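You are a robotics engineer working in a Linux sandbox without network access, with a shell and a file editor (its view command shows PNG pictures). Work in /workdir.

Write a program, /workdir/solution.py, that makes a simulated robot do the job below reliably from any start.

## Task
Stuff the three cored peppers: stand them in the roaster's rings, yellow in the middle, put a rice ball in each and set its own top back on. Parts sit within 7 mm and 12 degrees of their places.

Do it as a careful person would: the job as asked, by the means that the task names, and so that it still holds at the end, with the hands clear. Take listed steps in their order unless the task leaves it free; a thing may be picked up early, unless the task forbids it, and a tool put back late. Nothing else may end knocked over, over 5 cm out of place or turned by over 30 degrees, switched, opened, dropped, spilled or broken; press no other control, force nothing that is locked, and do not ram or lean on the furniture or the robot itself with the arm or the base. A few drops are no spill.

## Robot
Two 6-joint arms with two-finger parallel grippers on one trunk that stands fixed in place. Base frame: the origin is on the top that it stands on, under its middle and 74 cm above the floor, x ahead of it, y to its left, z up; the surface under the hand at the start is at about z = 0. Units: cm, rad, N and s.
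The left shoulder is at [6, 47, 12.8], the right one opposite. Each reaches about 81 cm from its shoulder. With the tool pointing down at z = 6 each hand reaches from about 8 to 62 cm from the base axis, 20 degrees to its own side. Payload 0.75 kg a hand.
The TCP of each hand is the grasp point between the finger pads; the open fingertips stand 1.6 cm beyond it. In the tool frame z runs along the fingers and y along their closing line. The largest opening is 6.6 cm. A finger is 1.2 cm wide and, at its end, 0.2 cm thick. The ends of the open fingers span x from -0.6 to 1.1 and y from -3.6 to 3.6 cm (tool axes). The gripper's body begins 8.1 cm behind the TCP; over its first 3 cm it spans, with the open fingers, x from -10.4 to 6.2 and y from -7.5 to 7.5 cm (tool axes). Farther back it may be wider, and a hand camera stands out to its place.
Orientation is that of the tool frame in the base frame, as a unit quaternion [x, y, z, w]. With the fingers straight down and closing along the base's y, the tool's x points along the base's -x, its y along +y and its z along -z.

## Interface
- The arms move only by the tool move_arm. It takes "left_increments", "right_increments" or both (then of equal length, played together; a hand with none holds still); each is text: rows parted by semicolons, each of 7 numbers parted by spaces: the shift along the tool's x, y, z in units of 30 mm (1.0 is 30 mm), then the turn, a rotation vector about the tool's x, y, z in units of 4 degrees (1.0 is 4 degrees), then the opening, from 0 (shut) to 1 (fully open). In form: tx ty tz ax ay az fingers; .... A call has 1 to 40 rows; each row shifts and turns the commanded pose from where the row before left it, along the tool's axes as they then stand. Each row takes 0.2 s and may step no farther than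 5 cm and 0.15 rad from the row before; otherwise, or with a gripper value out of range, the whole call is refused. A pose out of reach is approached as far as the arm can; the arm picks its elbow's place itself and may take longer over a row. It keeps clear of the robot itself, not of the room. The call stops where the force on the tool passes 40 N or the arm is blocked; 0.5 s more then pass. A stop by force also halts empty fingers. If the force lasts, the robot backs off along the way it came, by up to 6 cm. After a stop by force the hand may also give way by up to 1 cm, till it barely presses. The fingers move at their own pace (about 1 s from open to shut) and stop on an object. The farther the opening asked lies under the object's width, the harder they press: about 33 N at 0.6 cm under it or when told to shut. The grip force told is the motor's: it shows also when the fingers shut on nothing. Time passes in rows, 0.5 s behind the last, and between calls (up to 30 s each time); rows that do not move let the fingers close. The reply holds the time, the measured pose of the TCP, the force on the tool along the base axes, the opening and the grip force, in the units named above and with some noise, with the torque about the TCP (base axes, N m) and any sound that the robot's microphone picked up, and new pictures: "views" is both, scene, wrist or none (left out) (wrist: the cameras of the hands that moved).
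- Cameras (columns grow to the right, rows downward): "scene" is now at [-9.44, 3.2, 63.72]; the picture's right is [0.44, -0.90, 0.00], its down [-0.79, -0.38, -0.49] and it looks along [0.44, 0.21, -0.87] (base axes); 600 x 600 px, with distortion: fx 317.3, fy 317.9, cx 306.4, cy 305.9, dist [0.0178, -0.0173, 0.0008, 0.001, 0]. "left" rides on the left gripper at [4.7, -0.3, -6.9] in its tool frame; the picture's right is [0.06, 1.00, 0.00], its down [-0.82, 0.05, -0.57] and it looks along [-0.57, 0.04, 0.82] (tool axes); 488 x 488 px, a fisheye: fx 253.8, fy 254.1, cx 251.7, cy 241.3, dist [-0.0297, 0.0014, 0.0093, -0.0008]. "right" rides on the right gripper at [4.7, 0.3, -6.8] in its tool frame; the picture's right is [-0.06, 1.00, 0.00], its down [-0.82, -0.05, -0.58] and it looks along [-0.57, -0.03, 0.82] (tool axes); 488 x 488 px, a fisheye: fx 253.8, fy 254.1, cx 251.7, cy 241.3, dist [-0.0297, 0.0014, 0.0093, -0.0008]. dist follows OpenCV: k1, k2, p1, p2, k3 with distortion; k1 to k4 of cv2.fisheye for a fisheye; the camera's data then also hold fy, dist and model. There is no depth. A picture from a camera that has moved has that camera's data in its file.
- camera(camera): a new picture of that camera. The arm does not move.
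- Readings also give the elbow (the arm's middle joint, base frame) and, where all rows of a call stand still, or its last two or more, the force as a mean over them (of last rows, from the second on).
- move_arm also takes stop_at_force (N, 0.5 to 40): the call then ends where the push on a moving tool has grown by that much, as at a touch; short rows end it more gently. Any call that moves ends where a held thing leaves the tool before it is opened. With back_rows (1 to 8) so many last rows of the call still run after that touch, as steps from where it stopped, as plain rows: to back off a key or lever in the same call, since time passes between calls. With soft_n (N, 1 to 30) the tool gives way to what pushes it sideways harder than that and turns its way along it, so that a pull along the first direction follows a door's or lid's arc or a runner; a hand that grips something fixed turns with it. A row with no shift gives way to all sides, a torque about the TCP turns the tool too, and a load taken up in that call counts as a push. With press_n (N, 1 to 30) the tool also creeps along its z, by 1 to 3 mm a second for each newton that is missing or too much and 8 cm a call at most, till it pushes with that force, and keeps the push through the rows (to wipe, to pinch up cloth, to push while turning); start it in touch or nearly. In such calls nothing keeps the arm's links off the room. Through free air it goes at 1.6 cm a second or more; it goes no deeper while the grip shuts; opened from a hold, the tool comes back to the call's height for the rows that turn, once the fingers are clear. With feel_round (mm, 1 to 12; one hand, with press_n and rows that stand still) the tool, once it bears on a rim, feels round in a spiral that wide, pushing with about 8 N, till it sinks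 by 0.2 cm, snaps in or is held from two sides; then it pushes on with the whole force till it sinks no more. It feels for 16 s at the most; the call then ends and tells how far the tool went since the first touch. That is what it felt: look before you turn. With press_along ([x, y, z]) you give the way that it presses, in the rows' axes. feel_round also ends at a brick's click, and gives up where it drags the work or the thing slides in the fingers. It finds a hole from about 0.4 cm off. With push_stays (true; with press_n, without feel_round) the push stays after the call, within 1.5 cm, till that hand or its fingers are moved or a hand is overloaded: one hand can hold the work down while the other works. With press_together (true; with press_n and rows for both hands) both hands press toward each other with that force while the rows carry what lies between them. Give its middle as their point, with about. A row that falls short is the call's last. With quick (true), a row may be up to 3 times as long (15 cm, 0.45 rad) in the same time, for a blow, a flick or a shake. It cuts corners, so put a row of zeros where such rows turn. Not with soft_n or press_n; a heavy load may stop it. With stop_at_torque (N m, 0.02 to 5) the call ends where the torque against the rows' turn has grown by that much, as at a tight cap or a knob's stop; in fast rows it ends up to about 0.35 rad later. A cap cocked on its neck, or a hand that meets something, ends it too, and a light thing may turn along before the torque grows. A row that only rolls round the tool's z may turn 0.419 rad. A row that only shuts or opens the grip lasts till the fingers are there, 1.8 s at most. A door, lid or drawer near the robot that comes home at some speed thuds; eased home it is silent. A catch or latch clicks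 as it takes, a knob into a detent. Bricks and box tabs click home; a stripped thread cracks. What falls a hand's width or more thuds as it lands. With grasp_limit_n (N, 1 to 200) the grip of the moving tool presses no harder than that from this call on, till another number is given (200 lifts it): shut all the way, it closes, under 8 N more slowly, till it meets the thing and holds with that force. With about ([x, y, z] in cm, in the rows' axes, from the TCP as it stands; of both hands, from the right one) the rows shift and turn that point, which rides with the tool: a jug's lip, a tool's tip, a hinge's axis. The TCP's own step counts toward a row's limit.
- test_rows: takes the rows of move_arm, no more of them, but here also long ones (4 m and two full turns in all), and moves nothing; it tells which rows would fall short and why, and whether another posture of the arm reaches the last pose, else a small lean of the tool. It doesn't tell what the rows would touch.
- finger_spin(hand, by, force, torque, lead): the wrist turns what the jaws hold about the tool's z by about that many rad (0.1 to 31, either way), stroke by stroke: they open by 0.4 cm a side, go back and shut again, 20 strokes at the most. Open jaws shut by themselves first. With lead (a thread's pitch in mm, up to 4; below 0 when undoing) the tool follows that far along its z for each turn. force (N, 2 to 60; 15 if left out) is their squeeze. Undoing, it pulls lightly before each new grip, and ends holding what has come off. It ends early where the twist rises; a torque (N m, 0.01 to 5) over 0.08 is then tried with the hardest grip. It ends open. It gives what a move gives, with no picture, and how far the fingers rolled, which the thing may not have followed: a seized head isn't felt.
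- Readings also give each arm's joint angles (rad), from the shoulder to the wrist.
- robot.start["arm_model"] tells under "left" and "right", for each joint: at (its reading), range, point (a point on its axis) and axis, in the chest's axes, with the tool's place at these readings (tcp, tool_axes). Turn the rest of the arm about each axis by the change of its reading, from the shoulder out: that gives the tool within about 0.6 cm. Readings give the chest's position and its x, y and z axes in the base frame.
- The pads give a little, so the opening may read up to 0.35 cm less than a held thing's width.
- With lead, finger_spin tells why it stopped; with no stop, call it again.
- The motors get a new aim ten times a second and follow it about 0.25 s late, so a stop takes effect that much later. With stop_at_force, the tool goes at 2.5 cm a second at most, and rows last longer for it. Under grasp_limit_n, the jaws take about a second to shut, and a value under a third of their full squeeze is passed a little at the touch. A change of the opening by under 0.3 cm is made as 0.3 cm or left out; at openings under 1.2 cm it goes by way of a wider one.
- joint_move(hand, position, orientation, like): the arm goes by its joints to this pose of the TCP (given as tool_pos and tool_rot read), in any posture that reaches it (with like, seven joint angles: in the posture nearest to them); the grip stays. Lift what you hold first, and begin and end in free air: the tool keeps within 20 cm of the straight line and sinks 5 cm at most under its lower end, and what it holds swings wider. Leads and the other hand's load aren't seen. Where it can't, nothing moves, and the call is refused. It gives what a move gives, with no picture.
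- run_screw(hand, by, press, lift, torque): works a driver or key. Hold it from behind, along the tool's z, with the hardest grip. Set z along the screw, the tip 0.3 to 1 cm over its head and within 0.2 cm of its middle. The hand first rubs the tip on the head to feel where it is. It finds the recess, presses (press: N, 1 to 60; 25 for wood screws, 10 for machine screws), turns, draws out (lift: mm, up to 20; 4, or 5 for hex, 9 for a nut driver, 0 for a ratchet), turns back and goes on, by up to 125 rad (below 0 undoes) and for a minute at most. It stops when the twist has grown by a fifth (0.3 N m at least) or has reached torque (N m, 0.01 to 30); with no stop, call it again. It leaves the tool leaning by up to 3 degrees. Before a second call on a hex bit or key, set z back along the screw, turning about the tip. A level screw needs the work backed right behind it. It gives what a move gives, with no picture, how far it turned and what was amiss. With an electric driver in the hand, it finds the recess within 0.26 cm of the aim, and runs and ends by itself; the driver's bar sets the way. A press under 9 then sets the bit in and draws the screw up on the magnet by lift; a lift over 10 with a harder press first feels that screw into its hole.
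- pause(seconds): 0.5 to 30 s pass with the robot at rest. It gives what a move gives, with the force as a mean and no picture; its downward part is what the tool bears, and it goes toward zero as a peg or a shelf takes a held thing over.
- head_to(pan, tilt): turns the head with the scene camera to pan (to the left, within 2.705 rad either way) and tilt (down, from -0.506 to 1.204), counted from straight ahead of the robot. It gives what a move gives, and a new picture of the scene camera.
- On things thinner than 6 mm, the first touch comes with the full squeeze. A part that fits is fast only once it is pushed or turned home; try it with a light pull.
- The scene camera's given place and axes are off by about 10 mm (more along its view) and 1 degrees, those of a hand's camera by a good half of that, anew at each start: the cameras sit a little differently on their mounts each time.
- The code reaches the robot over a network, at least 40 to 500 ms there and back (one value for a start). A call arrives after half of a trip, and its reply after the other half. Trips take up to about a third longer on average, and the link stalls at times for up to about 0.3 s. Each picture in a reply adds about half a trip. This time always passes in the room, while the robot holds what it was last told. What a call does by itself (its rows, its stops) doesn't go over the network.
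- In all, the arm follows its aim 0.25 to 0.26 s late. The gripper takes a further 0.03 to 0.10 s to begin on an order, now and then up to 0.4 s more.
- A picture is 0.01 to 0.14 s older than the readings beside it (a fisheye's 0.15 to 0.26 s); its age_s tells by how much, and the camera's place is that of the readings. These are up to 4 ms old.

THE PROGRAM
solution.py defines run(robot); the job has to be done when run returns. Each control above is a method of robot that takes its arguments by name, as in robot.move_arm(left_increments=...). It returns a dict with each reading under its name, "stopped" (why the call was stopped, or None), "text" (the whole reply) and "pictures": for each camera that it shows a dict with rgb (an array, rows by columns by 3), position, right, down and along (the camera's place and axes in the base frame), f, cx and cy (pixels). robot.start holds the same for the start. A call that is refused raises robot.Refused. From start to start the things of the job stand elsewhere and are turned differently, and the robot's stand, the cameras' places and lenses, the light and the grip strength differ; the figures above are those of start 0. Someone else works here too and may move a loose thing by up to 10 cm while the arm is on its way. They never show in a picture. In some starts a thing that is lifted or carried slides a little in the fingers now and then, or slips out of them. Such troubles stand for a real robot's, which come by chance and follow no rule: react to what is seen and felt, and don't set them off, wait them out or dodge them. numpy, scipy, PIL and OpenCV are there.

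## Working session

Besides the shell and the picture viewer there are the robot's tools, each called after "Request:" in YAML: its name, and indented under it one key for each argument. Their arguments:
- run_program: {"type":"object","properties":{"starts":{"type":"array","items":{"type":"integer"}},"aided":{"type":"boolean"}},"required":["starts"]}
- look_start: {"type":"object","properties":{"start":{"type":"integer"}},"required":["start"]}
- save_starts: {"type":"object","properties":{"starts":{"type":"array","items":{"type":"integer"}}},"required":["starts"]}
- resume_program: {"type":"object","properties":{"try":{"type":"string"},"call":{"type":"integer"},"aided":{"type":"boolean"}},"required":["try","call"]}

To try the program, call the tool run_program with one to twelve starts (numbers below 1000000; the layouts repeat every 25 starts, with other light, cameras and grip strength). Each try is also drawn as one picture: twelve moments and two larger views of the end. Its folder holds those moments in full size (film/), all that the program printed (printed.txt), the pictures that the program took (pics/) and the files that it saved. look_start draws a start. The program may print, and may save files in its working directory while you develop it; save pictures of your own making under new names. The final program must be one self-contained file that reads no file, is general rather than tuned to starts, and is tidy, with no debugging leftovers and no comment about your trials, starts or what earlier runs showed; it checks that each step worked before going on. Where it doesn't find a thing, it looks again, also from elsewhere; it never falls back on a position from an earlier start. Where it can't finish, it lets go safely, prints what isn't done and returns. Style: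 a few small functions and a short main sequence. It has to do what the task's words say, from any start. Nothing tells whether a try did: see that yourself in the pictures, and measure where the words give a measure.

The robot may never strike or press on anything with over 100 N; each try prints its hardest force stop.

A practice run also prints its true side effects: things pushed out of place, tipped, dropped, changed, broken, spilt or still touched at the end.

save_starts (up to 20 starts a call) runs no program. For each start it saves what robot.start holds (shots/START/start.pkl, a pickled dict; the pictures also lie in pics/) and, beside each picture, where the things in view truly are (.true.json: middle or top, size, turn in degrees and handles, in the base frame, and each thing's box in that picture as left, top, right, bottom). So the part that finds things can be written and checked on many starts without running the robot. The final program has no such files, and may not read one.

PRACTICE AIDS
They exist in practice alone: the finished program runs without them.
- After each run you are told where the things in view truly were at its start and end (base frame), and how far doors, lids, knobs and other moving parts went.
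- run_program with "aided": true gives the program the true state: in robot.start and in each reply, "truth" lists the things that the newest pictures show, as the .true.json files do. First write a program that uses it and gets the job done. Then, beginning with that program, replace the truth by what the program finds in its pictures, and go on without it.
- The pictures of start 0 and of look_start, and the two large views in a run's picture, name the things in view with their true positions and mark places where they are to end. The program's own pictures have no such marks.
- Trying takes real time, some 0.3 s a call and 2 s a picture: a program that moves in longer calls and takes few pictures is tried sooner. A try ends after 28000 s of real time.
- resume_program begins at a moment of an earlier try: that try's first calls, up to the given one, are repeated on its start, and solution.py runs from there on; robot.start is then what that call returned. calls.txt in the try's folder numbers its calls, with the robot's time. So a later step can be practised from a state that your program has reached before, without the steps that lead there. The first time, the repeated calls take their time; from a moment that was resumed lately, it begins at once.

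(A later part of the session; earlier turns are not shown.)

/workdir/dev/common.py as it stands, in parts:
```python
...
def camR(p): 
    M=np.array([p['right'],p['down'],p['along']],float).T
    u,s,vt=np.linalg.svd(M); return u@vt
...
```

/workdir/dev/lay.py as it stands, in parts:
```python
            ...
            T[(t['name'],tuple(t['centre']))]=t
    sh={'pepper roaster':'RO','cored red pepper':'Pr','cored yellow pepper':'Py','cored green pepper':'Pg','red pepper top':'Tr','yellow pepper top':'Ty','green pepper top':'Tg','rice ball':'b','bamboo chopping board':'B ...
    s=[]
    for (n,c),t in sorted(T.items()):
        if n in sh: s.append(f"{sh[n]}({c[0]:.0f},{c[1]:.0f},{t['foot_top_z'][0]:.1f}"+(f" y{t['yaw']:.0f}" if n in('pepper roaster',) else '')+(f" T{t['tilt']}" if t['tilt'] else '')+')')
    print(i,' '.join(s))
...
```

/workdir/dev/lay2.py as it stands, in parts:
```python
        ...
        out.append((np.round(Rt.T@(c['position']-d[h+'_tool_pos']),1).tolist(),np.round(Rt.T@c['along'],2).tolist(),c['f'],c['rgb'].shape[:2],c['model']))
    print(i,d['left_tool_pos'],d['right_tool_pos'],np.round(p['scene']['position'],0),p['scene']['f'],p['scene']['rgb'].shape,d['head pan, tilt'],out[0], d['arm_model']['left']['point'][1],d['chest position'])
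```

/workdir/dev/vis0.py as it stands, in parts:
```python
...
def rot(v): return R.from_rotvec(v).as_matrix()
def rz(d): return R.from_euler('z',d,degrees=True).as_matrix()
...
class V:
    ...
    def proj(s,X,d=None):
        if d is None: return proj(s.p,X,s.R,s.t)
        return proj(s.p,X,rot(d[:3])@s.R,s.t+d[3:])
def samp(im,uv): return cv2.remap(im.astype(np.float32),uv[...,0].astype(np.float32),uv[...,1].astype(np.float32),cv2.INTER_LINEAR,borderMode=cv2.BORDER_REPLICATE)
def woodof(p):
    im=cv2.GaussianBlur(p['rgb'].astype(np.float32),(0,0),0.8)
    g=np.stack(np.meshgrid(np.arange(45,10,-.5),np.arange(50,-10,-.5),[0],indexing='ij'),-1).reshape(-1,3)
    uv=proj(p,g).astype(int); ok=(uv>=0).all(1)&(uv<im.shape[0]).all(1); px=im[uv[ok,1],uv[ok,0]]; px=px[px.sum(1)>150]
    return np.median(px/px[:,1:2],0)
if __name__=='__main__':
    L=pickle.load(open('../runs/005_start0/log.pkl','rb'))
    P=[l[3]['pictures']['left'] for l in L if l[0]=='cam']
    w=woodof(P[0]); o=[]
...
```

View /workdir/dev/t.png

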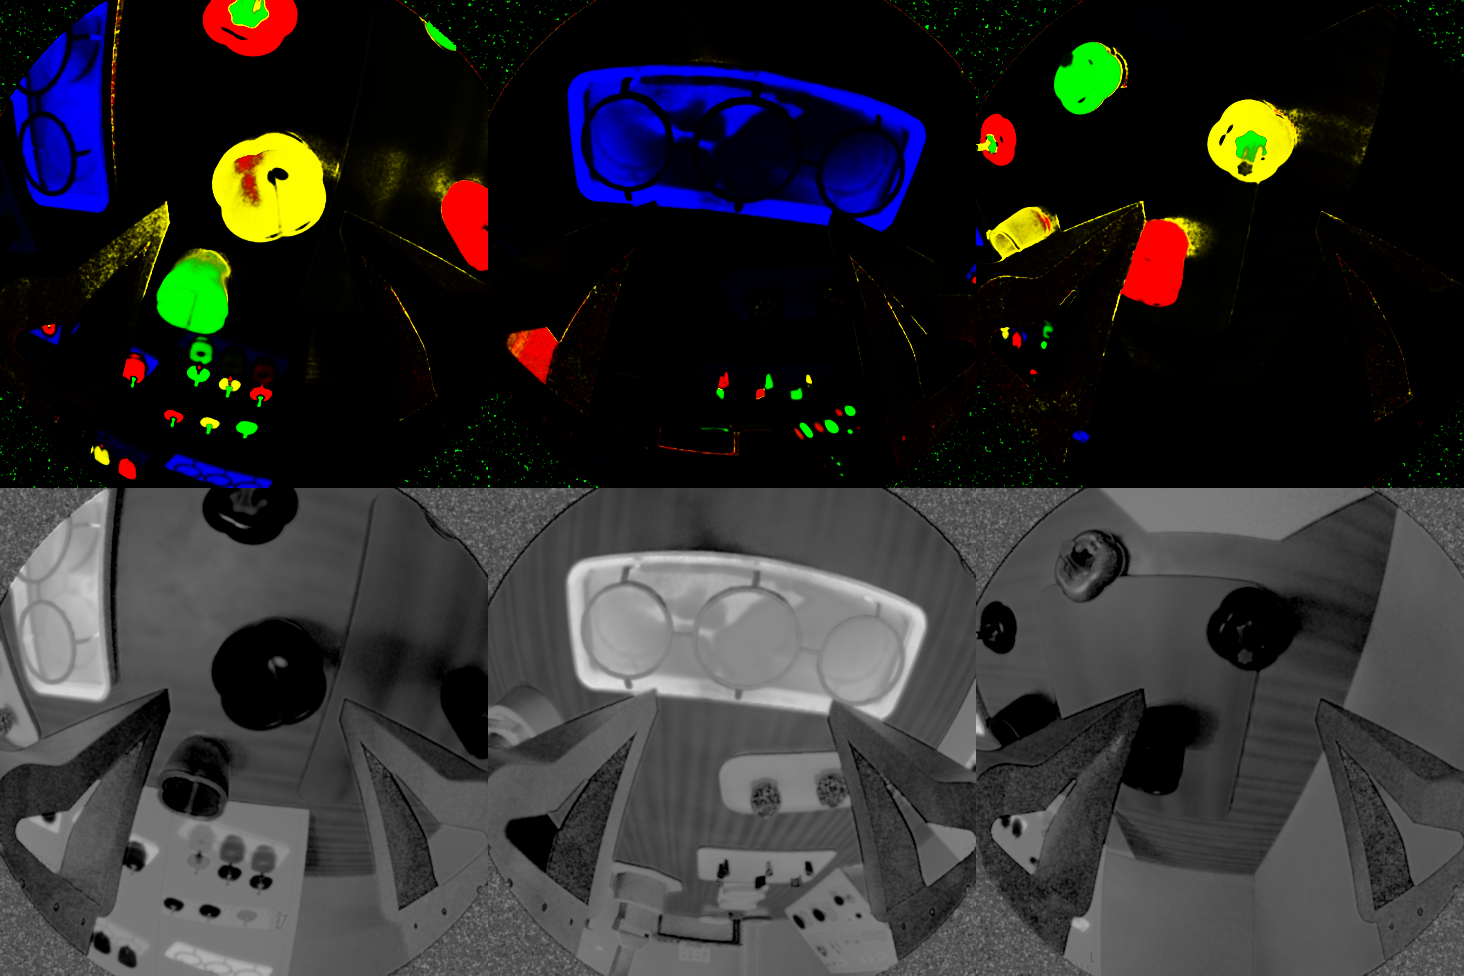

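```bash
cd /workdir/dev; cat > ba.py <<'E'
from vis0 import *
import sys
from scipy.ndimage import gaussian_filter1d as g1
from scipy.sparse import lil_matrix
np.set_printoptions(precision=2,suppress=True,linewidth=200)
PZ=np.array([0,.15,.4,.8,1.4,2.2,3,4,4.8,5.5]); 
S0=dict(pr=np.array([1.2,1.6,1.9,2.15,2.35,2.5,2.62,2.72,2.78,2.8]),ps=np.array([-.05,-.015,-.006,-.003]),pin=np.array([2.45]),
  tr=np.array([2.75,2.72,2.55,2.3,2.0,1.6]),tz=np.array([1.5]),ts=np.array([-.05,-.015,-.006,-.003]),ring=np.array([8.6,3.3,3.1]),pan=np.array([13.75,5.4,1.8,1.8]),ball=np.array([1.72]))
TZ=np.array([0,.25,.55,.78,.92,1.])
def pack(S): return np.concatenate(list(S.values()))
def unpack(x):
    S={};i=0
    for k,v in S0.items(): S[k]=x[i:i+len(v)];i+=len(v)
    return S
def sec(c,th): return 1+sum(a*np.cos(4*(k+1)*th) for k,a in enumerate(c))
def surf(S,kind,a,th):
    if kind=='pep': z=np.interp(a,np.linspace(0,1,len(PZ)),PZ); r=np.interp(a,np.linspace(0,1,len(PZ)),S['pr'])*sec(S['ps'],th)
    if kind=='rimin': z=5.5+0*th; r=S['pin'][0]+S['pr'][-1]*(sec(S['ps'],th)-1)
    if kind=='top': z=np.interp(a,np.linspace(0,1,len(TZ)),TZ)*S['tz'][0]; r=np.interp(a,np.linspace(0,1,len(TZ)),S['tr'])*sec(S['ts'],th)
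    if kind=='ball': z=1.8-1.8*np.cos(a*np.pi); r=S['ball'][0]*np.sin(a*np.pi)
    if kind=='ring': return np.stack([a*S['ring'][0]+S['ring'][1]*np.cos(th),S['ring'][1]*np.sin(th),S['ring'][2]+0*th],-1)
    if kind=='pan':
        A,B,c,z=S['pan']; sx=np.sign(np.cos(th));sy=np.sign(np.sin(th))
        ex=abs(np.cos(th))<1e-3; ey=abs(np.sin(th))<1e-3
        return np.stack([np.where(ex,a,sx)*(A-c)+c*np.cos(th),np.where(ey,a,sy)*(B-c)+c*np.sin(th),z+0*th],-1)
    return np.stack([r*np.cos(th),r*np.sin(th),z+0*th],-1)
def silhouette(v,S,kind,Ro,to,n=48):
    a,th=np.meshgrid(np.linspace(0,1,28),np.arange(240)*2*np.pi/240,indexing='ij'); a=a.ravel();th=th.ravel()
    uv=v.proj(surf(S,kind,a,th)@Ro.T+to); c=(uv.min(0)+uv.max(0))/2; d=uv-c
    ang=np.arctan2(d[:,1],d[:,0]); b=((ang+np.pi)/(2*np.pi)*n*2).astype(int)%(2*n); r=np.hypot(*d.T)
    o=np.lexsort((r,b)); idx=o[np.r_[b[o][1:]!=b[o][:-1],True]]
    q=uv[idx]; t=np.roll(q,-2,0)-np.roll(q,2,0); N=np.stack([t[:,1],-t[:,0]],1); N/=np.linalg.norm(N,axis=1)[:,None]+1e-9
    return a[idx],th[idx],q,N
def curveN(v,S,kind,a,th,Ro,to):
    q=v.proj(surf(S,kind,a,th)@Ro.T+to)
    if kind=='pan':
        X=surf(S,kind,a,th); t=v.proj((X+.05*np.stack([-np.sin(th),np.cos(th),0*th],-1))@Ro.T+to)-q
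    else: t=v.proj(surf(S,kind,a,th+.01)@Ro.T+to)-q
    N=np.stack([-t[:,1],t[:,0]],1); return q,N/(np.linalg.norm(N,axis=1)[:,None]+1e-9)
def search(v,q,N,mode,L):
    s=np.arange(-L-4,L+4.01,.5); uv=q[:,None]+s[None,:,None]*N[:,None]
    ok=(np.hypot(q[:,0]-244,q[:,1]-244)<265)&(q>8).all(1)&(q<480).all(1)&(samp(v.free,q[None])[0]>.99) if v.p['model']=='fisheye' else np.ones(len(q),bool)
    inside=abs(s)<=L
    if mode=='ring':
        f=samp(v.v-v.u,uv); sc=g1(f,3,axis=1,order=2)*40; thr=.25; fine=sc
    elif mode=='rimin':
        f=samp(np.log(v.n.sum(2)+5),uv); sc=g1(f,2,axis=1,order=1)*5; thr=.3; fine=g1(samp(v.n.sum(2),uv),1.5,axis=1,order=1)
    elif mode=='ball':
        f=samp(v.v-v.u,uv); sc=g1(f,3,axis=1,order=1)*12; thr=.3; fine=sc
    else:
        sc=-g1(samp(v.prob[mode],uv),3,axis=1,order=1)*7.5; thr=.6; fine=-g1(samp(v.lin[mode],uv),1.5,axis=1,order=1)
    k=np.argmax(np.where(inside,sc*(1-.3*(s/L)**2),-9),1); i=np.arange(len(q)); ok&=sc[i,k]>thr
    k=np.argmax(np.where(abs(s[None]-s[k][:,None])<=1.5,fine,-1e9),1).clip(1,len(s)-2)
    a,b,c=fine[i,k-1],fine[i,k],fine[i,k+1]; d=s[k]+.5*np.clip(.5*(a-c)/np.minimum(a-2*b+c,-1e-9),-1,1)
    return ok,q+d[:,None]*N
def objects(truth):
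    O=[]
    for t in truth:
        n=t['name']; 
        if t['tilt']>0: continue
        to=np.r_[t['centre'][:2],t['foot_top_z'][0]]; Ro=rz(t['yaw'])
        if n=='pepper roaster': O.append(('roaster','blue',Ro,to))
        elif n.startswith('cored'): O.append(('pep',n.split()[1],Ro,to))
        elif n.endswith('pepper top'): O.append(('top',n.split()[0],Ro,to))
        elif n=='rice ball': O.append(('ball','ball',Ro,to))
    return O
def corr(v,S,O,L,od):
    C=[]
    for j,(kind,col,Ro,to) in enumerate(O):
        Ro=rz(od[j,2])@Ro; to=to+np.r_[od[j,:2],0]
        if (to-v.t)@v.R[:,2]<2: continue
        def add(k,a,th,q,N,mode):
            ok,m=search(v,q,N,mode,L)
            if ok.sum()>8: C.append((j,k,a[ok],th[ok],m[ok],N[ok]))
        if kind=='roaster':
            a=np.repeat([-1.,0,1],40); th=np.tile(np.arange(40)*np.pi/20+.07,3); add('ring',a,th,*curveN(v,S,'ring',a,th,Ro,to),'ring')
            l=np.linspace(-1,1,24);w=np.linspace(-1,1,10); c=np.array([.4,.8,1.2]); c=np.r_[c,c+np.pi/2,c+np.pi,c+1.5*np.pi]
            a=np.r_[l,l,w,w,0*c]; th=np.r_[0*l+np.pi/2,0*l-np.pi/2,0*w,0*w+np.pi,c]
            X=surf(S,'pan',a,th)@Ro.T+to; n3=np.stack([np.cos(th),np.sin(th),0*th],1)@Ro.T; e=v.t-X
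            keep=(n3*e).sum(1)<.25*e[:,2]; a=a[keep];th=th[keep]
            if len(a): add('pan',a,th,*curveN(v,S,'pan',a,th,Ro,to),'blue')
        else:
            add(kind,*silhouette(v,S,kind,Ro,to,48 if kind!='ball' else 12),col)
            if kind=='pep' and np.linalg.norm(to-v.t)<30:
                th=np.arange(48)*np.pi/24;a=0*th; add('rimin',a,th,*curveN(v,S,'rimin',a,th,Ro,to),'rimin')
    return C
def resid(v,S,O,C,d,od):
    if not C: return np.zeros(0)
    X=np.concatenate([surf(S,k,a,th)@(rz(od[j,2])@O[j][2]).T+O[j][3]+np.r_[od[j,:2],0] for j,k,a,th,m,N in C])
    return ((v.proj(X,d)-np.concatenate([c[4] for c in C]))*np.concatenate([c[5] for c in C])).sum(1)
def freemask(Ps):
    m=np.percentile(np.stack([p['rgb'].max(2) for p in Ps]),85,axis=0)>75
    return cv2.erode(cv2.morphologyEx(m.astype(np.uint8),cv2.MORPH_OPEN,np.ones((5,5))),np.ones((9,9))).astype(np.float32)
def fitcam(v,S,O,od,Ls=(25,20,14,10,6,4,3)):
    for L in Ls:
        C=corr(v,S,O,L,od)
        d=least_squares(lambda d:np.r_[resid(v,S,O,C,d,od),(R.from_matrix(rot(d[:3])@v.R@v.R0.T).as_rotvec())/.03,(v.t+d[3:]-v.t0)/.5],np.zeros(6),loss='cauchy',f_scale=L/4).x
        v.R=rot(d[:3])@v.R; v.t=v.t+d[3:]
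    return C
def draw(v,S,O,C,od,k=2):
    im=cv2.resize(cv2.convertScaleAbs(v.p['rgb'][...,::-1],alpha=1.3),None,fx=k,fy=k,interpolation=cv2.INTER_CUBIC)
    for j,kk,a,th,m,N in C:
        for q in v.proj(surf(S,kk,a,th)@(rz(od[j,2])@O[j][2]).T+O[j][3]+np.r_[od[j,:2],0]): cv2.circle(im,tuple(((q+.5)*k).astype(int)),1,(255,255,255),-1)
        for q in m: cv2.circle(im,tuple(((q+.5)*k).astype(int)),1,(255,0,255),-1)
    return im
if __name__=='__main__':
    Lg=pickle.load(open('../runs/005_start0/log.pkl','rb')); Lc=[l[3] for l in Lg if l[0]=='cam']
    P=[l['pictures']['left'] for l in Lc]; w=woodof(P[0]); O=objects(Lg[0][3]['truth']); fm=freemask(P)
    Vs=[V(p,w) for p in P]; S={k:v.copy() for k,v in S0.items()}; od=np.zeros((len(O),3))
    for v in Vs: v.free=fm; fitcam(v,S,O,od)
    ns=len(pack(S)); no=od.size
    for it,L in enumerate([6,4,3,3,2.5]):
        Cs=[corr(v,S,O,L,od) for v in Vs]
        def F(x):
            S=unpack(x[:ns]); od=x[ns:ns+no].reshape(-1,3); D=x[ns+no:].reshape(-1,6)
            return np.concatenate([resid(v,S,O,C,d,od) for v,C,d in zip(Vs,Cs,D)]+[(x[:ns]-pack(S0))*3,(od*[100,100,10]).ravel(),np.diff(S['pr'],2)*10,np.diff(S['tr'],2)*10])
        x=np.r_[pack(S),od.ravel(),np.zeros(6*len(Vs))]; n=len(F(x)); sp=lil_matrix((n,len(x))); sp[:,:ns+no]=1; i=0
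        for k,C in enumerate(Cs):
            m=sum(len(c[2]) for c in C); sp[i:i+m,ns+no+6*k:ns+no+6*k+6]=1; i+=m
        from scipy.optimize._numdiff import approx_derivative,group_columns
        gs=(sp.tocsc(),group_columns(sp.tocsc()))
        for _ in range(3):
            r=F(x); J=approx_derivative(F,x,'2-point',abs_step=1e-5,sparsity=gs).toarray(); W=1/(1+(r/.7)**2); W[i:]=1
            x=x-np.linalg.solve(J.T@(J*W[:,None])+1e-2*np.eye(len(x)),J.T@(W*r))
        S=unpack(x[:ns]); od=x[ns:ns+no].reshape(-1,3)
        for v,d in zip(Vs,x[ns+no:].reshape(-1,6)): v.R=rot(d[:3])@v.R; v.t=v.t+d[3:]
        print(it,np.median(abs(F(x))),n)
    for k,a in S.items(): print(k,np.round(a,3).tolist())
    print(od.ravel())
    for v,l,C in zip(Vs,Lc,Cs):
        Rt=R.from_quat(l['left_tool_rot']).as_matrix(); pt=np.array(l['left_tool_pos']); dR=v.R@v.R0.T; e=np.degrees(R.from_matrix(dR).as_rotvec())
        tcp=v.t+dR@(pt-v.t0)-pt
        print('q',np.array(l['left_joint angles'])[[0,1,3,4,5,6]],'rot',e,'tool',Rt.T@e,'dtcp',tcp,'tool',Rt.T@tcp,sum(len(c[2]) for c in C))
    cv2.imwrite('t.png',np.hstack([draw(Vs[i],S,O,Cs[i],od)[:700] for i in (2,11)]))
    pickle.dump((S,[(v.R,v.t) for v in Vs]),open('ba0.pkl','wb'))
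E
time python3 ba.py
```

```text
0 0.41273596857006634 8324
1 0.30790630632865856 8183
2 0.2844730526723655 8081
3 0.2830098032960703 8080
4 0.2788716942270966 7992
pr [1.528, 1.795, 2.039, 2.255, 2.399, 2.517, 2.63, 2.699, 2.783, 2.825]
ps [-0.05, -0.011, -0.003, -0.003]
pin [2.382]
tr [2.703, 2.74, 2.673, 2.465, 2.141, 1.801]
tz [1.44]
ts [-0.057, -0.014, -0.006, -0.003]
ring [8.222, 3.369, 3.057]
pan [13.712, 5.373, 1.783, 2.018]
ball [1.633]
[ 0.   -0.01 -0.28  0.01  0.03 -0.01 -0.    0.   -0.    0.   -0.03 -0.02 -0.    0.03 -0.   -0.    0.   -0.   -0.   -0.02  0.    0.   -0.01 -0.01 -0.01  0.    0.  ]
q [ 0.62 -0.1   1.78 -0.    1.47  0.62] rot [-3.71 -0.34  2.56] tool [ 3.74 -0.31 -2.53] dtcp [-0.48 -0.73 -0.25] tool [ 0.48 -0.73  0.25] 567
q [ 0.62 -0.06  1.93 -0.    1.27  0.62] rot [-3.61 -0.46  3.1 ] tool [ 3.6  -0.45 -3.12] dtcp [-0.49 -0.68 -0.23] tool [ 0.49 -0.68  0.23] 514
q [ 0.62 -0.02  2.02 -0.    1.14  0.62] rot [-3.55 -0.53  3.41] tool [ 3.53 -0.52 -3.43] dtcp [-0.47 -0.62 -0.21] tool [ 0.47 -0.62  0.21] 414
q [ 0.86 -0.26  2.25 -0.52  0.87  1.15] rot [-4.23  0.96  1.74] tool [ 2.8   0.98 -3.61] dtcp [-0.81 -0.56 -0.46] tool [ 0.93 -0.56 -0.01] 348
q [ 0.63 -0.06  1.94 -0.01  1.26  1.42] rot [-3.76 -0.71  3.08] tool [ 3.14  2.15 -3.11] dtcp [-0.36 -0.74 -0.22] tool [ 0.78 -0.27  0.21] 342
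q [ 0.71 -0.16  2.06 -0.    1.25 -0.33] rot [-3.33 -0.1   3.13] tool [ 1.65 -2.92 -3.1 ] dtcp [-0.63 -0.53 -0.27] tool [-0.13 -0.81  0.27] 388
q [ 0.91 -0.21  2.17 -0.01  1.19  0.91] rot [-3.6   0.62  3.21] tool [ 3.6   0.64 -3.2 ] dtcp [-0.69 -0.69 -0.26] tool [ 0.69 -0.7   0.25] 405
q [ 0.91 -0.16  2.25 -0.01  1.04  0.92] rot [-3.41  0.39  3.51] tool [ 3.38  0.4  -3.54] dtcp [-0.66 -0.66 -0.25] tool [ 0.67 -0.65  0.25] 415
q [ 1.2  -0.29  2.42 -0.64  0.92  1.57] rot [-3.59  2.2   1.75] tool [ 2.22  2.23 -3.3 ] dtcp [-1.07 -0.31 -0.69] tool [ 1.28 -0.31  0.06] 456
q [ 1.2   0.01  2.1  -0.41  1.4   2.4 ] rot [-3.39  0.74  2.36] tool [-0.29  3.29 -2.59] dtcp [-0.91 -0.34 -0.97] tool [1.13 0.62 0.46] 390
q [ 1.11  0.15  1.47 -0.01  1.52  0.33] rot [-3.31  1.37  2.51] tool [ 3.32 -1.33 -2.52] dtcp [-0.87 -0.59 -0.26] tool [ 0.2  -1.03  0.24] 442
q [ 1.11  0.19  1.67 -0.01  1.28  0.33] rot [-3.19  1.49  3.17] tool [ 3.3  -1.17 -3.19] dtcp [-0.75 -0.53 -0.3 ] tool [ 0.15 -0.91  0.28] 281
q [ 1.11  0.2   1.68 -0.01  1.27 -0.45] rot [-2.59  0.93  3.26] tool [ 0.97 -2.56 -3.27] dtcp [-0.84 -0.44 -0.28] tool [-0.43 -0.85  0.27] 173
q [ 1.11  0.2   1.68 -0.01  1.27  1.11] rot [-3.36  1.35  3.19] tool [ 3.33  1.35 -3.21] dtcp [-0.69 -0.73 -0.23] tool [ 0.69 -0.74  0.22] 322
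q [ 0.99  0.32  1.61 -0.01  1.22  0.2 ] rot [-4.01  1.36  3.1 ] tool [ 3.8  -1.83 -3.11] dtcp [-0.54 -0.34 -0.24] tool [ 0.14 -0.63  0.23] 152
q [ 1.05  0.65  1.   -0.01  1.25  0.01] rot [-13.74  -0.89   2.62] tool [  5.33 -12.27  -4.18] dtcp [-0.9   1.15 -0.37] tool [ 1.49 -0.2  -0.01] 71
q [ 1.05  0.68  1.1  -0.01  1.11  0.01] rot [-10.34  -1.12   3.52] tool [ 3.18 -9.47 -4.56] dtcp [-0.69  0.11 -0.17] tool [ 0.47 -0.55  0.05] 56
q [ 0.85  0.04  1.47 -0.01  1.65  0.84] rot [-3.83  0.46  2.09] tool [ 3.83  0.48 -2.08] dtcp [-0.61 -0.74 -0.23] tool [ 0.61 -0.74  0.22] 547
q [ 0.12 -0.27  2.16  0.    1.25  0.12] rot [-2.9  -1.97  3.09] tool [ 2.91 -1.96 -3.08] dtcp [-0.15 -0.62 -0.21] tool [ 0.15 -0.62  0.21] 430
q [-0.17 -0.57  2.46  0.    1.24 -0.17] rot [-2.36 -2.82  3.04] tool [ 2.35 -2.83 -3.05] dtcp [ 0.09 -0.48 -0.32] tool [-0.08 -0.48  0.32] 269
q [-0.05 -0.22  1.76  0.03  1.62  1.44] rot [-1.97 -3.06  2.08] tool [ 3.28  1.74 -1.95] dtcp [ 0.24 -0.78 -0.19] tool [ 0.75 -0.31  0.21] 192
q [ 0.39 -0.16  1.75 -0.48  1.73  1.93] rot [-3.62 -1.86  0.33] tool [ 1.44  3.62 -1.23] dtcp [-0.05 -0.44 -0.81] tool [0.78 0.06 0.49] 231
q [ 0.4  -0.15  1.67 -0.01  1.62  0.4 ] rot [-3.65 -1.1   2.13] tool [ 3.63 -1.1  -2.16] dtcp [-0.3  -0.66 -0.24] tool [ 0.3  -0.66  0.24] 514
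real	0m19.346s
user	0m20.701s
sys	0m0.424s
```

View /workdir/dev/t.png

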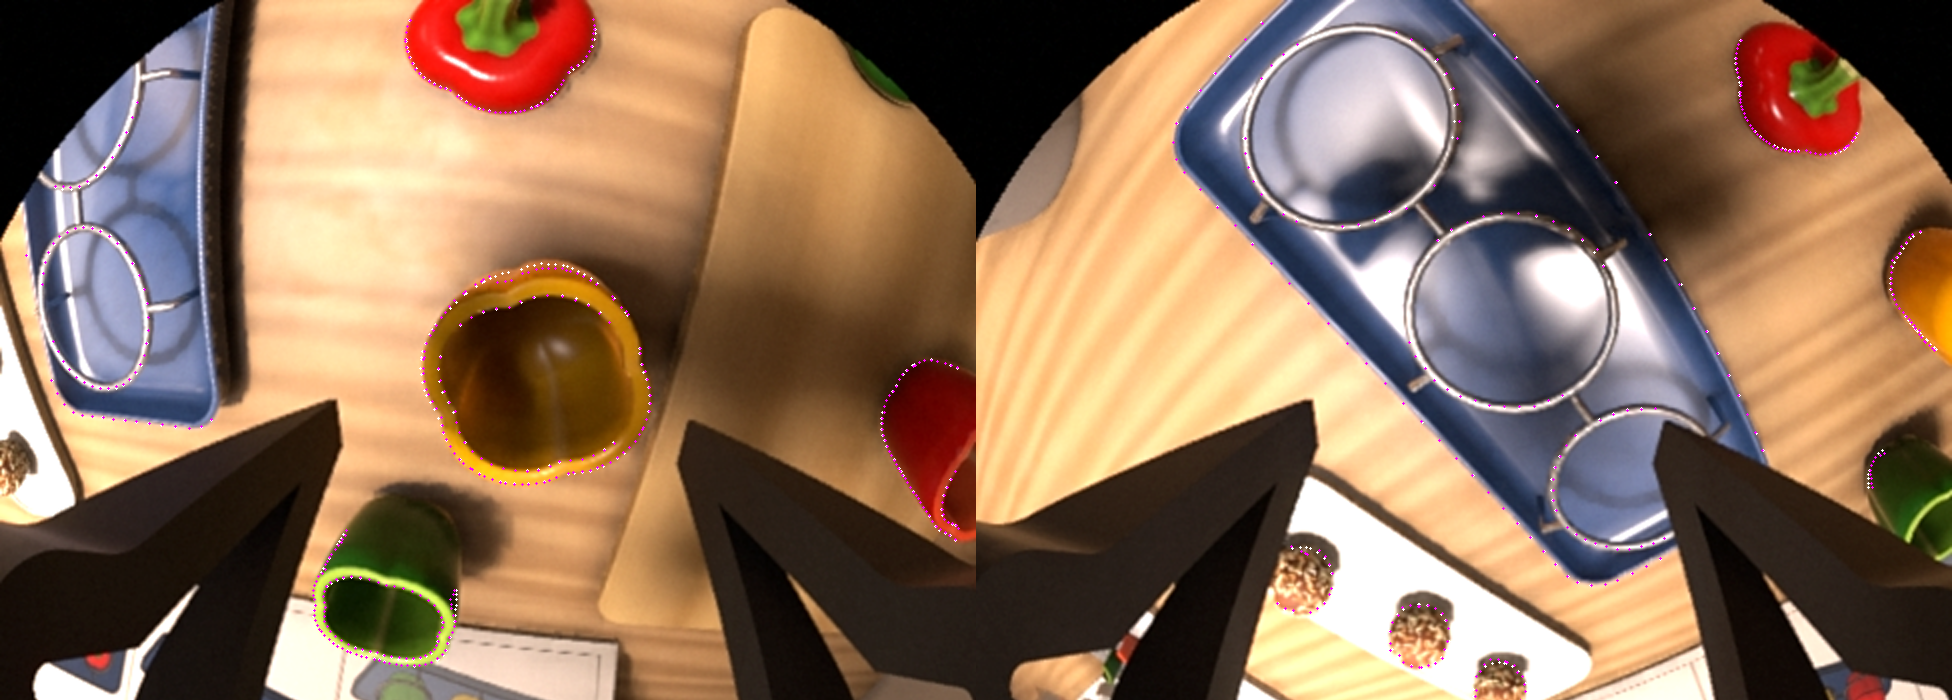

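```bash
cd /workdir/dev; cat > kin.py <<'E'
from common import *
np.set_printoptions(precision=2,suppress=True,linewidth=200)
def rot(v): return R.from_rotvec(v).as_matrix()
J=[0,1,3,4,5,6]
class Arm:
    def __init__(s,start,h='left'):
        m=start['arm_model'][h]; s.at=np.array(m['at'])[J]; s.pt=np.array(m['point'])[J]+[0,0,12.8]; s.ax=np.array(m['axis'])[J]; s.ax/=np.linalg.norm(s.ax,axis=1)[:,None]
        s.tcp=np.array(m['tcp'])+[0,0,12.8]; s.R=np.array(m['tool_axes']).T
    def fk(s,q,full=False):
        Rm=np.eye(3);t=np.zeros(3);P=[];A=[]
        for p,a,d in zip(s.pt,s.ax,q-s.at):
            P.append(Rm@p+t);A.append(Rm@a)
            r=rot(a*d); t=t+Rm@(p-r@p); Rm=Rm@r
        return (Rm@s.R,Rm@s.tcp+t)+((np.array(P),np.array(A)) if full else ())
if __name__=='__main__':
    st=pickle.load(open('../shots/0/start.pkl','rb')); A=Arm(st)
    Lg=pickle.load(open('../runs/005_start0/log.pkl','rb')); Lc=[l[3] for l in Lg if l[0]=='cam']
    S,T=pickle.load(open('ba0.pkl','rb'))
    D=[]
    for i,(l,(Rc,tc)) in enumerate(zip(Lc,T)):
        q=np.array(l['left_joint angles'])[J]; Rt=R.from_quat(l['left_tool_rot']).as_matrix(); pt=np.array(l['left_tool_pos']); p=l['pictures']['left']
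        Rf,tf=A.fk(q)
        if i<6: print('fk-read',tf-pt,np.degrees(R.from_matrix(Rf@Rt.T).as_rotvec()),'cam in tool',Rt.T@(p['position']-pt),np.degrees(R.from_matrix(Rt.T@camR(p)).as_rotvec()))
        if i not in(12,14,15,16,20): D.append((q,camR(p),np.array(p['position']),Rc,tc,Rt,pt))
    def model(x,d,sag):
        q,R0,t0,Rc,tc,Rt,pt=d; Rf,tf,P,Ax=A.fk(q,True)
        dq=x[:6].copy()
        if sag:
            m=[(P[1]+P[2])/2,(P[2]+P[4])/2,(P[4]+tf)/2]
            tau=lambda j,ms: sum(np.cross(c-P[j],[0,0,-1])@Ax[j] for c in ms)/100
            dq[1]+=x[12]*tau(1,m);dq[2]+=x[13]*tau(2,m[1:]);dq[3]+=x[14]*tau(3,m[2:]);dq[4]+=x[15]*tau(4,m[2:])
        Rg,tg=A.fk(q+dq); dR=Rg@Rf.T
        Rp=dR@R0@rot(x[6:9]); tp=tg+dR@(t0-tf)+Rg@x[9:12]
        return Rp,tp+x[16:19],tg-tf
    for sag,base in((0,0),(1,0),(1,1)):
        def F(x):
            o=[]
            for d in D:
                Rp,tp,_=model(x,d,sag); e=R.from_matrix(d[3]@Rp.T).as_rotvec()
                o.append(np.r_[np.degrees(e),(d[4]-tp+np.cross(e,d[3][:,2]*15))*5])
            return np.r_[np.concatenate(o),x[:16]*.01,x[16:]*(.01 if base else 100)]
        s=least_squares(F,np.zeros(19)); x=s.x; r=s.fun[:-19].reshape(-1,6)
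        print('dq',np.degrees(x[:6]),'cam',np.degrees(x[6:9]),x[9:12],'sag',np.degrees(x[12:16]),'base',x[16:],'rms deg',r[:,:3].std(0),'cm',r[:,3:].std(0)/5)
    print(r*[1,1,1,.2,.2,.2])
    print(np.array([model(x,d,1)[2] for d in D[::3]]))
E
python3 kin.py
```

```text
fk-read [-0.02 -0.03  0.02] [ 0.09 -0.05 -0.07] cam in tool [ 4.77 -0.21 -6.72] [-28.16 -26.51  83.65]
fk-read [-0.01 -0.02 -0.  ] [0.04 0.17 0.02] cam in tool [ 4.76 -0.22 -6.77] [-27.98 -26.4   83.67]
fk-read [-0.03  0.02 -0.04] [0.03 0.06 0.01] cam in tool [ 4.78 -0.21 -6.73] [-28.05 -26.49  83.64]
fk-read [0.   0.03 0.02] [-0.01  0.07  0.1 ] cam in tool [ 4.77 -0.18 -6.76] [-28.05 -26.39  83.6 ]
fk-read [-0.03 -0.05  0.04] [-0.04 -0.08 -0.04] cam in tool [ 4.7  -0.18 -6.76] [-28.04 -26.49  83.58]
fk-read [-0.02 -0.   -0.  ] [ 0.05 -0.02 -0.02] cam in tool [ 4.8  -0.29 -6.73] [-28.09 -26.45  83.72]
dq [-0.2  -0.95  1.44  2.45 -2.71 33.89] cam [  0.18 -18.59  25.87] [-0.42  2.66  0.07] sag [-0. -0. -0. -0.] base [-0.  0.  0.] rms deg [0.19 0.15 0.12] cm [0.06 0.13 0.09]
dq [-0.26 -1.78  2.22  2.48 -2.93 36.24] cam [  0.3  -19.81  27.97] [-0.51  2.79  0.08] sag [ 1.16 -1.38 -2.21 -1.68] base [-0.  0. -0.] rms deg [0.23 0.14 0.12] cm [0.06 0.12 0.03]
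dq [-0.66 -0.73  1.48  2.59 -2.71 25.69] cam [  0.2  -14.05  19.65] [-0.13  1.9   0.08] sag [ 0.48 -1.63 -1.32  0.81] base [-0.47  0.19 -0.06] rms deg [0.12 0.1  0.14] cm [0.02 0.02 0.02]
[[-0.01  0.01  0.01 -0.02  0.01 -0.01]
 [-0.01 -0.08  0.08 -0.03  0.01  0.  ]
 [-0.07 -0.1   0.08 -0.02 -0.    0.02]
 [ 0.21  0.08 -0.02 -0.02 -0.03 -0.03]
 [-0.07 -0.16  0.06 -0.   -0.01  0.03]
 [ 0.09 -0.1   0.04 -0.01  0.01 -0.01]
 [ 0.    0.13 -0.03  0.    0.01 -0.01]
 [ 0.12 -0.04 -0.01  0.03  0.   -0.  ]
 [ 0.24 -0.01 -0.19  0.03  0.    0.02]
 [ 0.14 -0.24  0.06 -0.04 -0.   -0.02]
 [ 0.03 -0.19  0.15 -0.02  0.01  0.  ]
 [ 0.04  0.09  0.18  0.03  0.01 -0.06]
 [ 0.06  0.05  0.18  0.04 -0.05  0.01]
 [-0.1  -0.05  0.01 -0.02  0.02  0.02]
 [ 0.02  0.05  0.01  0.01 -0.04  0.05]
 [-0.14  0.   -0.04  0.03  0.01 -0.02]
 [-0.27  0.12 -0.44  0.01  0.02  0.02]
 [-0.08  0.01  0.03 -0.    0.03 -0.  ]]
[[ 0.18 -0.76 -0.09]
 [-0.22 -0.52 -0.23]
 [-0.07 -0.72 -0.11]
 [-0.49 -0.34 -0.71]
 [-0.09 -0.67 -0.1 ]
 [ 0.67 -0.52 -0.15]]
```

```bash
cd /workdir; cat > dev/arm0.py <<'E'
import numpy as np, pickle
from scipy.spatial.transform import Rotation as Rot
def Rz(a): c,s=np.cos(a),np.sin(a); return np.array([[c,-s,0],[s,c,0],[0,0,1]])
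def Ry(a): c,s=np.cos(a),np.sin(a); return np.array([[c,0,s],[0,1,0],[-s,0,c]])
SH=np.array([6,47,12.8]);L1,L2,L3,BEND=30.594,30.0,19.97,0.1960
def fk(q):
    B=Rz(-q[0]); e=SH+B@Ry(q[1]+BEND)[:,2]*L1; F=B@Ry(q[1]+q[2]); w=e+F[:,2]*L2
    T=F@Rz(-q[3])@Ry(q[4])@Rz(-q[5]); return w+T[:,2]*L3,T
def ik(p,T):
    w=p-T[:,2]*L3-SH; q0=-np.arctan2(w[1],w[0]); r=np.hypot(w[0],w[1]); d=np.linalg.norm(w)
    a=np.arctan2(r,w[2]); u=a-np.arccos((L1*L1+d*d-L2*L2)/(2*L1*d)); f=a+np.arccos((L2*L2+d*d-L1*L1)/(2*L2*d))
    W=(Rz(-q0)@Ry(f)).T@T
    return np.array([q0,u-BEND,f-u+BEND,-np.arctan2(W[1,2],W[0,2]),np.arccos(W[2,2]),-np.arctan2(W[2,1],-W[2,0])])
def ori(yaw=0,pitch=0,roll=0): return Rot.from_euler('ZYX',[yaw,pitch,roll],degrees=True).as_matrix()@np.diag([-1.,1,-1])
class A:
    def __init__(s,robot,dq=np.zeros(6),base=np.zeros(3)):
        s.robot=robot; s.r=robot.start; s.dq=dq; s.base=base; s.p=np.array(s.r['left_tool_pos']); s.T=Rot.from_quat(s.r['left_tool_rot']).as_matrix(); s.g=1; s.log=[]; s.qc=ik(s.p,s.T)
    def q(s): return np.array(s.r['left_joint angles'])[[0,1,3,4,5,6]]
    def true(s): p,T=fk(s.q()+s.dq); return p+s.base,T
    def send(s,Q,tag='',**k):
        rows=[]
        for q in Q:
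            p,T=fk(q); rows.append(' '.join(f'{v:.5f}' for v in [*(s.T.T@(p-s.p)/3),*(np.degrees(Rot.from_matrix(s.T.T@T).as_rotvec())/4),s.g])); s.p,s.T=p,T
        q0=s.q(); s.qc=Q[-1]
        for i in range(0,len(rows),40): s.r=s.robot.move_arm(left_increments=';'.join(rows[i:i+40]),**k)
        s.log.append((tag,q0,s.qc,s.r))
        if s.r['stopped']: print('STOP',tag,s.r['stopped'])
    def go(s,p,T,tag='',step=2.5,fine=0,**k):
        q=ik(np.array(p)-s.base,T)-s.dq; p1,T1=fk(q); p0,T0=s.p,s.T
        n=int(np.ceil(max(np.linalg.norm(p1-p0)/step,abs(q-s.qc).sum()/.12,1)))
        s.send([ik(p0+(p1-p0)*t,fk(s.qc+(q-s.qc)*t)[1]) for t in np.arange(1,n+1)/n],tag,**k)
        for i in range(fine):
            s.send([s.qc+q-s.q()],'fine'); print('   fine',np.round(s.true()[0]-p,2))
        if fine: s.send([q],'relax'); print('   relax',np.round(s.true()[0]-p,2))
    def look(s,tag,views='wrist'): s.send([s.qc]*2,tag,views=views)
    def grip(s,g,**k): s.g=g; s.send([s.qc],'grip',**k); s.send([s.qc]*3,'grip2'); print('grip',s.r['left_grip_width'],s.r['left_gripper_force'])
    def show(s,tag,name):
        print(tag,np.round(s.true()[0],2),[(t['centre'],t['yaw'],t['tilt'],t['foot_top_z']) for t in s.r['truth'] if t['name']==name])
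E
cat > dev/k2.py <<'E'
from common import *
from arm0 import *
np.set_printoptions(precision=4,suppress=True,linewidth=200)
Lg=pickle.load(open('../runs/005_start0/log.pkl','rb')); Lc=[l[3] for l in Lg if l[0]=='cam']
S,T=pickle.load(open('ba0.pkl','rb')); D=[];E=[]
for i,(l,(Rc,tc)) in enumerate(zip(Lc,T)):
    q=np.array(l['left_joint angles'])[[0,1,3,4,5,6]]; p,Tm=fk(q); E.append(np.r_[p-l['left_tool_pos'],ik(p,Tm)-q]); c=l['pictures']['left']
    if i not in(12,14,15,16,20): D.append((q,Tm.T@camR(c),Tm.T@(c['position']-p),Rc,tc))
print(np.mean(E,0),np.std(E,0))
def F(x):
    o=[]
    for q,Rm,tm,Rc,tc in D:
        p,Tm=fk(q+x[:6]); Rp=Tm@Rm@R.from_rotvec(x[6:9]).as_matrix(); tp=p+Tm@(tm+x[9:12])+x[12:]; e=R.from_matrix(Rc@Rp.T).as_rotvec()
        o.append(np.r_[np.degrees(e),(tc-tp+np.cross(e,Rc[:,2]*15))*5]/.15)
    return np.r_[np.concatenate(o),x[:6]/.04,x[6:9]/.01,x[9:12]/.4,x[12:]/1]
s=least_squares(F,np.zeros(15)); print(s.x.round(4).tolist(),s.fun[:-15].reshape(-1,6).std(0)*.15); np.save('th0.npy',s.x)
E
cd dev; python3 k2.py; cd ..; cat > solution.py <<'E'
import sys; sys.path.insert(0,'/workdir/dev')
from arm0 import *
def run(robot):
    x=np.load('/workdir/dev/th0.npy'); a=A(robot,x[:6],x[12:])
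    robot.joint_move(hand='right',position=[35,-40,25],orientation=[0,1,0,0])
    a.go([32,28,22],ori())
    for y in (0,90):
        a.go([22,2,34],ori(-60,-70)@Rz(np.radians(y))); a.look('shape','scene')
    a.go([32,28,22],ori(25))
    a.go([32.5,27.9,9],ori(25),fine=2); a.look('pre')
    a.go([32.5,27.9,5.2],ori(25),step=1,fine=2); a.look('at'); a.show('at','cored yellow pepper')
    a.grip(0,grasp_limit_n=6); a.look('held','both'); a.show('held','cored yellow pepper')
    a.go([32.5,27.9,11],ori(25)); a.look('up'); a.show('up','cored yellow pepper')
    a.go([23.6,11,10],ori(0),fine=2); a.look('over','both'); a.show('over','cored yellow pepper')
    a.go([23.6,11,5.6],ori(0),step=1,fine=2); a.look('in'); a.show('in','cored yellow pepper')
    a.grip(1); a.go([23.6,11,13],ori(0)); a.look('placed'); a.show('placed','cored yellow pepper')
    a.go([27.9,-5.5,9],ori(-45)); a.go([27.9,-5.5,3.2],ori(-45),step=1,fine=2); a.look('atball')
    a.grip(0,grasp_limit_n=4); a.go([27.9,-5.5,11],ori(-45)); a.look('ball'); a.show('ball','rice ball')
    a.go([23.6,11,10],ori(-45),fine=2); a.look('ballover','both'); a.show('over','rice ball')
    a.go([23.6,11,6],ori(-45),step=1,fine=2); a.look('ballin'); a.show('in','rice ball')
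    a.grip(3.9/6.6); print([l for l in a.log[-2][3]['text'].split('\n') if 'sound' in l or 'heard' in l]); a.go([23.6,11,13],ori(-45)); a.look('balldone'); a.show('done','rice ball'); a.show('done','cored yellow pepper')
    a.g=.5; a.go([22.6,50.4,14],ori(-30)); a.go([22.6,50.4,8],ori(-30),fine=1); a.look('pretop')
    a.go([22.6,50.4,4.5],ori(-30),step=1,fine=2); a.look('attop'); a.grip(0,grasp_limit_n=6); a.look('top'); a.show('top','yellow pepper top')
    a.go([22.6,50.4,13],ori(-30)); a.look('topup'); a.show('topup','yellow pepper top')
    a.go([23.6,11,13],ori(0),fine=2); a.look('topover','both'); a.show('topover','yellow pepper top')
    a.go([23.6,11,9.4],ori(0),step=1,fine=2); a.look('topon'); a.show('topon','yellow pepper top')
    a.grip(.5); a.go([23.6,11,16],ori(0)); a.look('topdone'); a.show('topdone','yellow pepper top'); a.show('','cored yellow pepper')
    pickle.dump(a.log,open('log.pkl','wb'))
E
```

```text
[-0.0119 -0.001   0.012  -0.      0.     -0.      0.     -0.     -0.    ] [0.0154 0.0253 0.0314 0.     0.     0.     0.     0.     0.    ]
[-0.0117, -0.0055, 0.0134, 0.0455, -0.049, 0.0261, 0.0014, -0.003, -0.0028, 0.1574, -0.112, 0.1889, -0.5159, 0.1976, 0.1213] [0.1277 0.1019 0.128  0.1494 0.1229 0.182 ]
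```

Request:
run_program:
  starts: [0]
  aided: true

```text
start 0: the program ran to its end; ended at 170 s after 89 calls; force stops 0; side effects: none; picture: runs/006_start0/film.png
truly, at the start (base frame, cm): pepper roaster middle [23.6, 11.0, 1.6], turned 180.0 degrees; cored red pepper middle [31.7, 44.0, 3.8], turned -102.0 degrees; rice ball middle [27.9, -5.5, 2.3], turned -81.0 degrees; red pepper top middle [22.6, 25.5, 2.0], turned 61.0 degrees; cored yellow pepper middle [32.5, 27.9, 2.8], turned 25.0 degrees; rice ball middle [34.6, -3.3, 2.3], turned -11.0 degrees; yellow pepper top middle [22.6, 50.4, 3.0], turned -120.0 degrees; cored green pepper middle [42.5, 23.7, 2.8], turned 172.0 degrees; rice ball middle [41.7, -3.2, 2.3], turned 59.0 degrees; green pepper top middle [17.8, 38.2, 2.6], turned 43.0 degrees; oblong plate middle [34.7, -3.8, 0.6], turned -81.0 degrees; bamboo chopping board middle [32.8, 42.1, 0.5], turned -90.0 degrees; green pepper wedge middle [32.4, -25.6, 2.3], turned 110.0 degrees; red pepper wedge middle [25.0, -25.8, 2.3], turned -110.0 degrees; yellow pepper wedge middle [39.9, -25.8, 2.3], turned -65.0 degrees; leaflet middle [58.2, 13.9, 13.3], turned -90.0 degrees
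truly, at the end (base frame, cm): pepper roaster middle [23.6, 11.3, 1.6], turned 180.0 degrees; cored red pepper middle [31.7, 44.0, 3.8], turned -102.0 degrees; red pepper top middle [22.6, 25.5, 2.0], turned 61.0 degrees; cored yellow pepper middle [23.5, 11.0, 3.2], turned -1.0 degrees; rice ball middle [34.6, -3.3, 2.3], turned -11.0 degrees; yellow pepper top middle [23.5, 11.2, 7.9], turned -85.0 degrees; cored green pepper middle [42.5, 23.7, 2.8], turned 172.0 degrees; rice ball middle [41.7, -3.2, 2.3], turned 59.0 degrees; green pepper top middle [17.8, 38.2, 2.6], turned 43.0 degrees; orange pepper wedge middle [32.2, -33.6, 2.3], turned 70.0 degrees; oblong plate middle [34.7, -3.8, 0.6], turned -81.0 degrees; green pepper wedge middle [40.1, -33.2, 2.3], turned -120.0 degrees; green pepper wedge middle [24.7, -33.4, 2.3], turned -75.0 degrees; small white chopping board middle [32.3, -29.6, 0.5], turned -90.0 degrees; green pepper wedge middle [32.4, -25.6, 2.3], turned 110.0 degrees; yellow pepper wedge middle [39.9, -25.8, 2.3], turned -65.0 degrees
   fine [ 0.05 -0.   -0.06]
   fine [-0.01  0.04 -0.12]
   relax [-0.05  0.07 -0.12]
   fine [ 0.07 -0.14  0.03]
   fine [-0.05  0.07 -0.15]
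   relax [-0.06  0.12 -0.04]
at [32.49 27.96  5.21] [([32.5, 27.9, 2.8], 25.0, 0, [0.0, 5.5])]
grip 5.13 5.2
held [32.5  27.95  5.3 ] [([32.5, 28.1, 2.8], 24.0, 0, [0.0, 5.5])]
up [32.43 28.06 10.35] [([32.4, 28.2, 7.9], 24.0, 1, [5.1, 10.7])]
   fine [ 0.07 -0.04 -0.14]
   fine [-0.01 -0.05 -0.2 ]
   relax [ 0.06 -0.02 -0.2 ]
over [23.66 10.98  9.8 ] [([23.7, 11.1, 7.2], -1.0, 0, [4.4, 10.0])]
   fine [0.14 0.   0.13]
   fine [ 0.13  0.02 -0.05]
   relax [ 0.    0.27 -0.05]
in [23.6  11.27  5.55] [([23.6, 11.3, 3.2], -1.0, 1, [0.4, 6.0])]
grip 6.6 0.0
placed [23.7  11.21 11.97] [([23.6, 11.3, 3.2], -1.0, 0, [0.4, 5.9])]
   fine [-0.01  0.15 -0.81]
   fine [ 0.05  0.2  -0.88]
   relax [ 0.25  0.03 -0.34]
grip 3.09 2.6
ball [28.14 -5.39 10.28] [([28.0, -5.2, 10.0], -82.0, 1, [8.2, 11.8]), ([34.6, -3.3, 2.3], -11.0, 0, [0.5, 4.1]), ([41.7, -3.2, 2.3], 59.0, 0, [0.5, 4.1])]
   fine [0.11 0.24 0.04]
   fine [0.02 0.12 0.04]
   relax [0.14 0.18 0.04]
over [23.74 11.19  9.96] [([23.6, 11.2, 9.7], -82.0, 1, [8.0, 11.5]), ([34.6, -3.3, 2.3], -11.0, 0, [0.5, 4.1]), ([41.7, -3.2, 2.3], 59.0, 0, [0.5, 4.1])]
   fine [ 0.18 -0.18  0.38]
   fine [ 0.16 -0.13  0.19]
   relax [ 0.14 -0.1   0.24]
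in [23.68 10.83  6.3 ] [([23.6, 11.0, 6.0], -81.0, 1, [4.2, 7.8]), ([34.6, -3.3, 2.3], -11.0, 0, [0.5, 4.1]), ([41.7, -3.2, 2.3], 59.0, 0, [0.5, 4.1])]
grip 3.06 0.0
[]
done [23.75 11.12 12.  ] [([23.7, 11.2, 3.0], -83.0, 0, [1.2, 4.8]), ([34.6, -3.3, 2.3], -11.0, 0, [0.5, 4.1]), ([41.7, -3.2, 2.3], 59.0, 0, [0.5, 4.1])]
done [23.75 11.12 12.  ] [([23.6, 11.0, 3.2], -1.0, 0, [0.4, 5.9])]
   fine [-0.04  0.05 -0.07]
   relax [-0.15 -0.06 -0.04]
   fine [-0.02 -0.13  0.03]
   fine [-0.05  0.04 -0.04]
   relax [-0.01 -0.17  0.03]
grip 1.16 5.0
top [22.59 50.14  4.55] [([22.5, 50.2, 3.0], -120.0, 0, [1.0, 4.9])]
topup [22.31 49.99 12.72] [([22.2, 50.0, 11.2], -120.0, 0, [9.2, 13.1])]
   fine [-0.07 -0.02 -0.04]
   fine [-0.06 -0.12 -0.04]
   relax [ 0.04 -0.03 -0.04]
topover [23.64 10.97 12.96] [([23.6, 11.0, 11.2], -86.0, 3, [9.1, 13.3])]
   fine [ 0.04 -0.06 -0.18]
   fine [ 0.03 -0.03 -0.21]
   relax [-0.06  0.12 -0.12]
topon [23.54 11.17  9.19] [([23.5, 11.2, 7.9], -85.0, 0, [5.9, 9.9])]
grip 3.33 0.1
topdone [23.59 11.26 15.09] [([23.5, 11.2, 7.9], -85.0, 0, [5.9, 9.8])]
 [23.59 11.26 15.09] [([23.5, 11.0, 3.2], -1.0, 0, [0.4, 5.9])]
```

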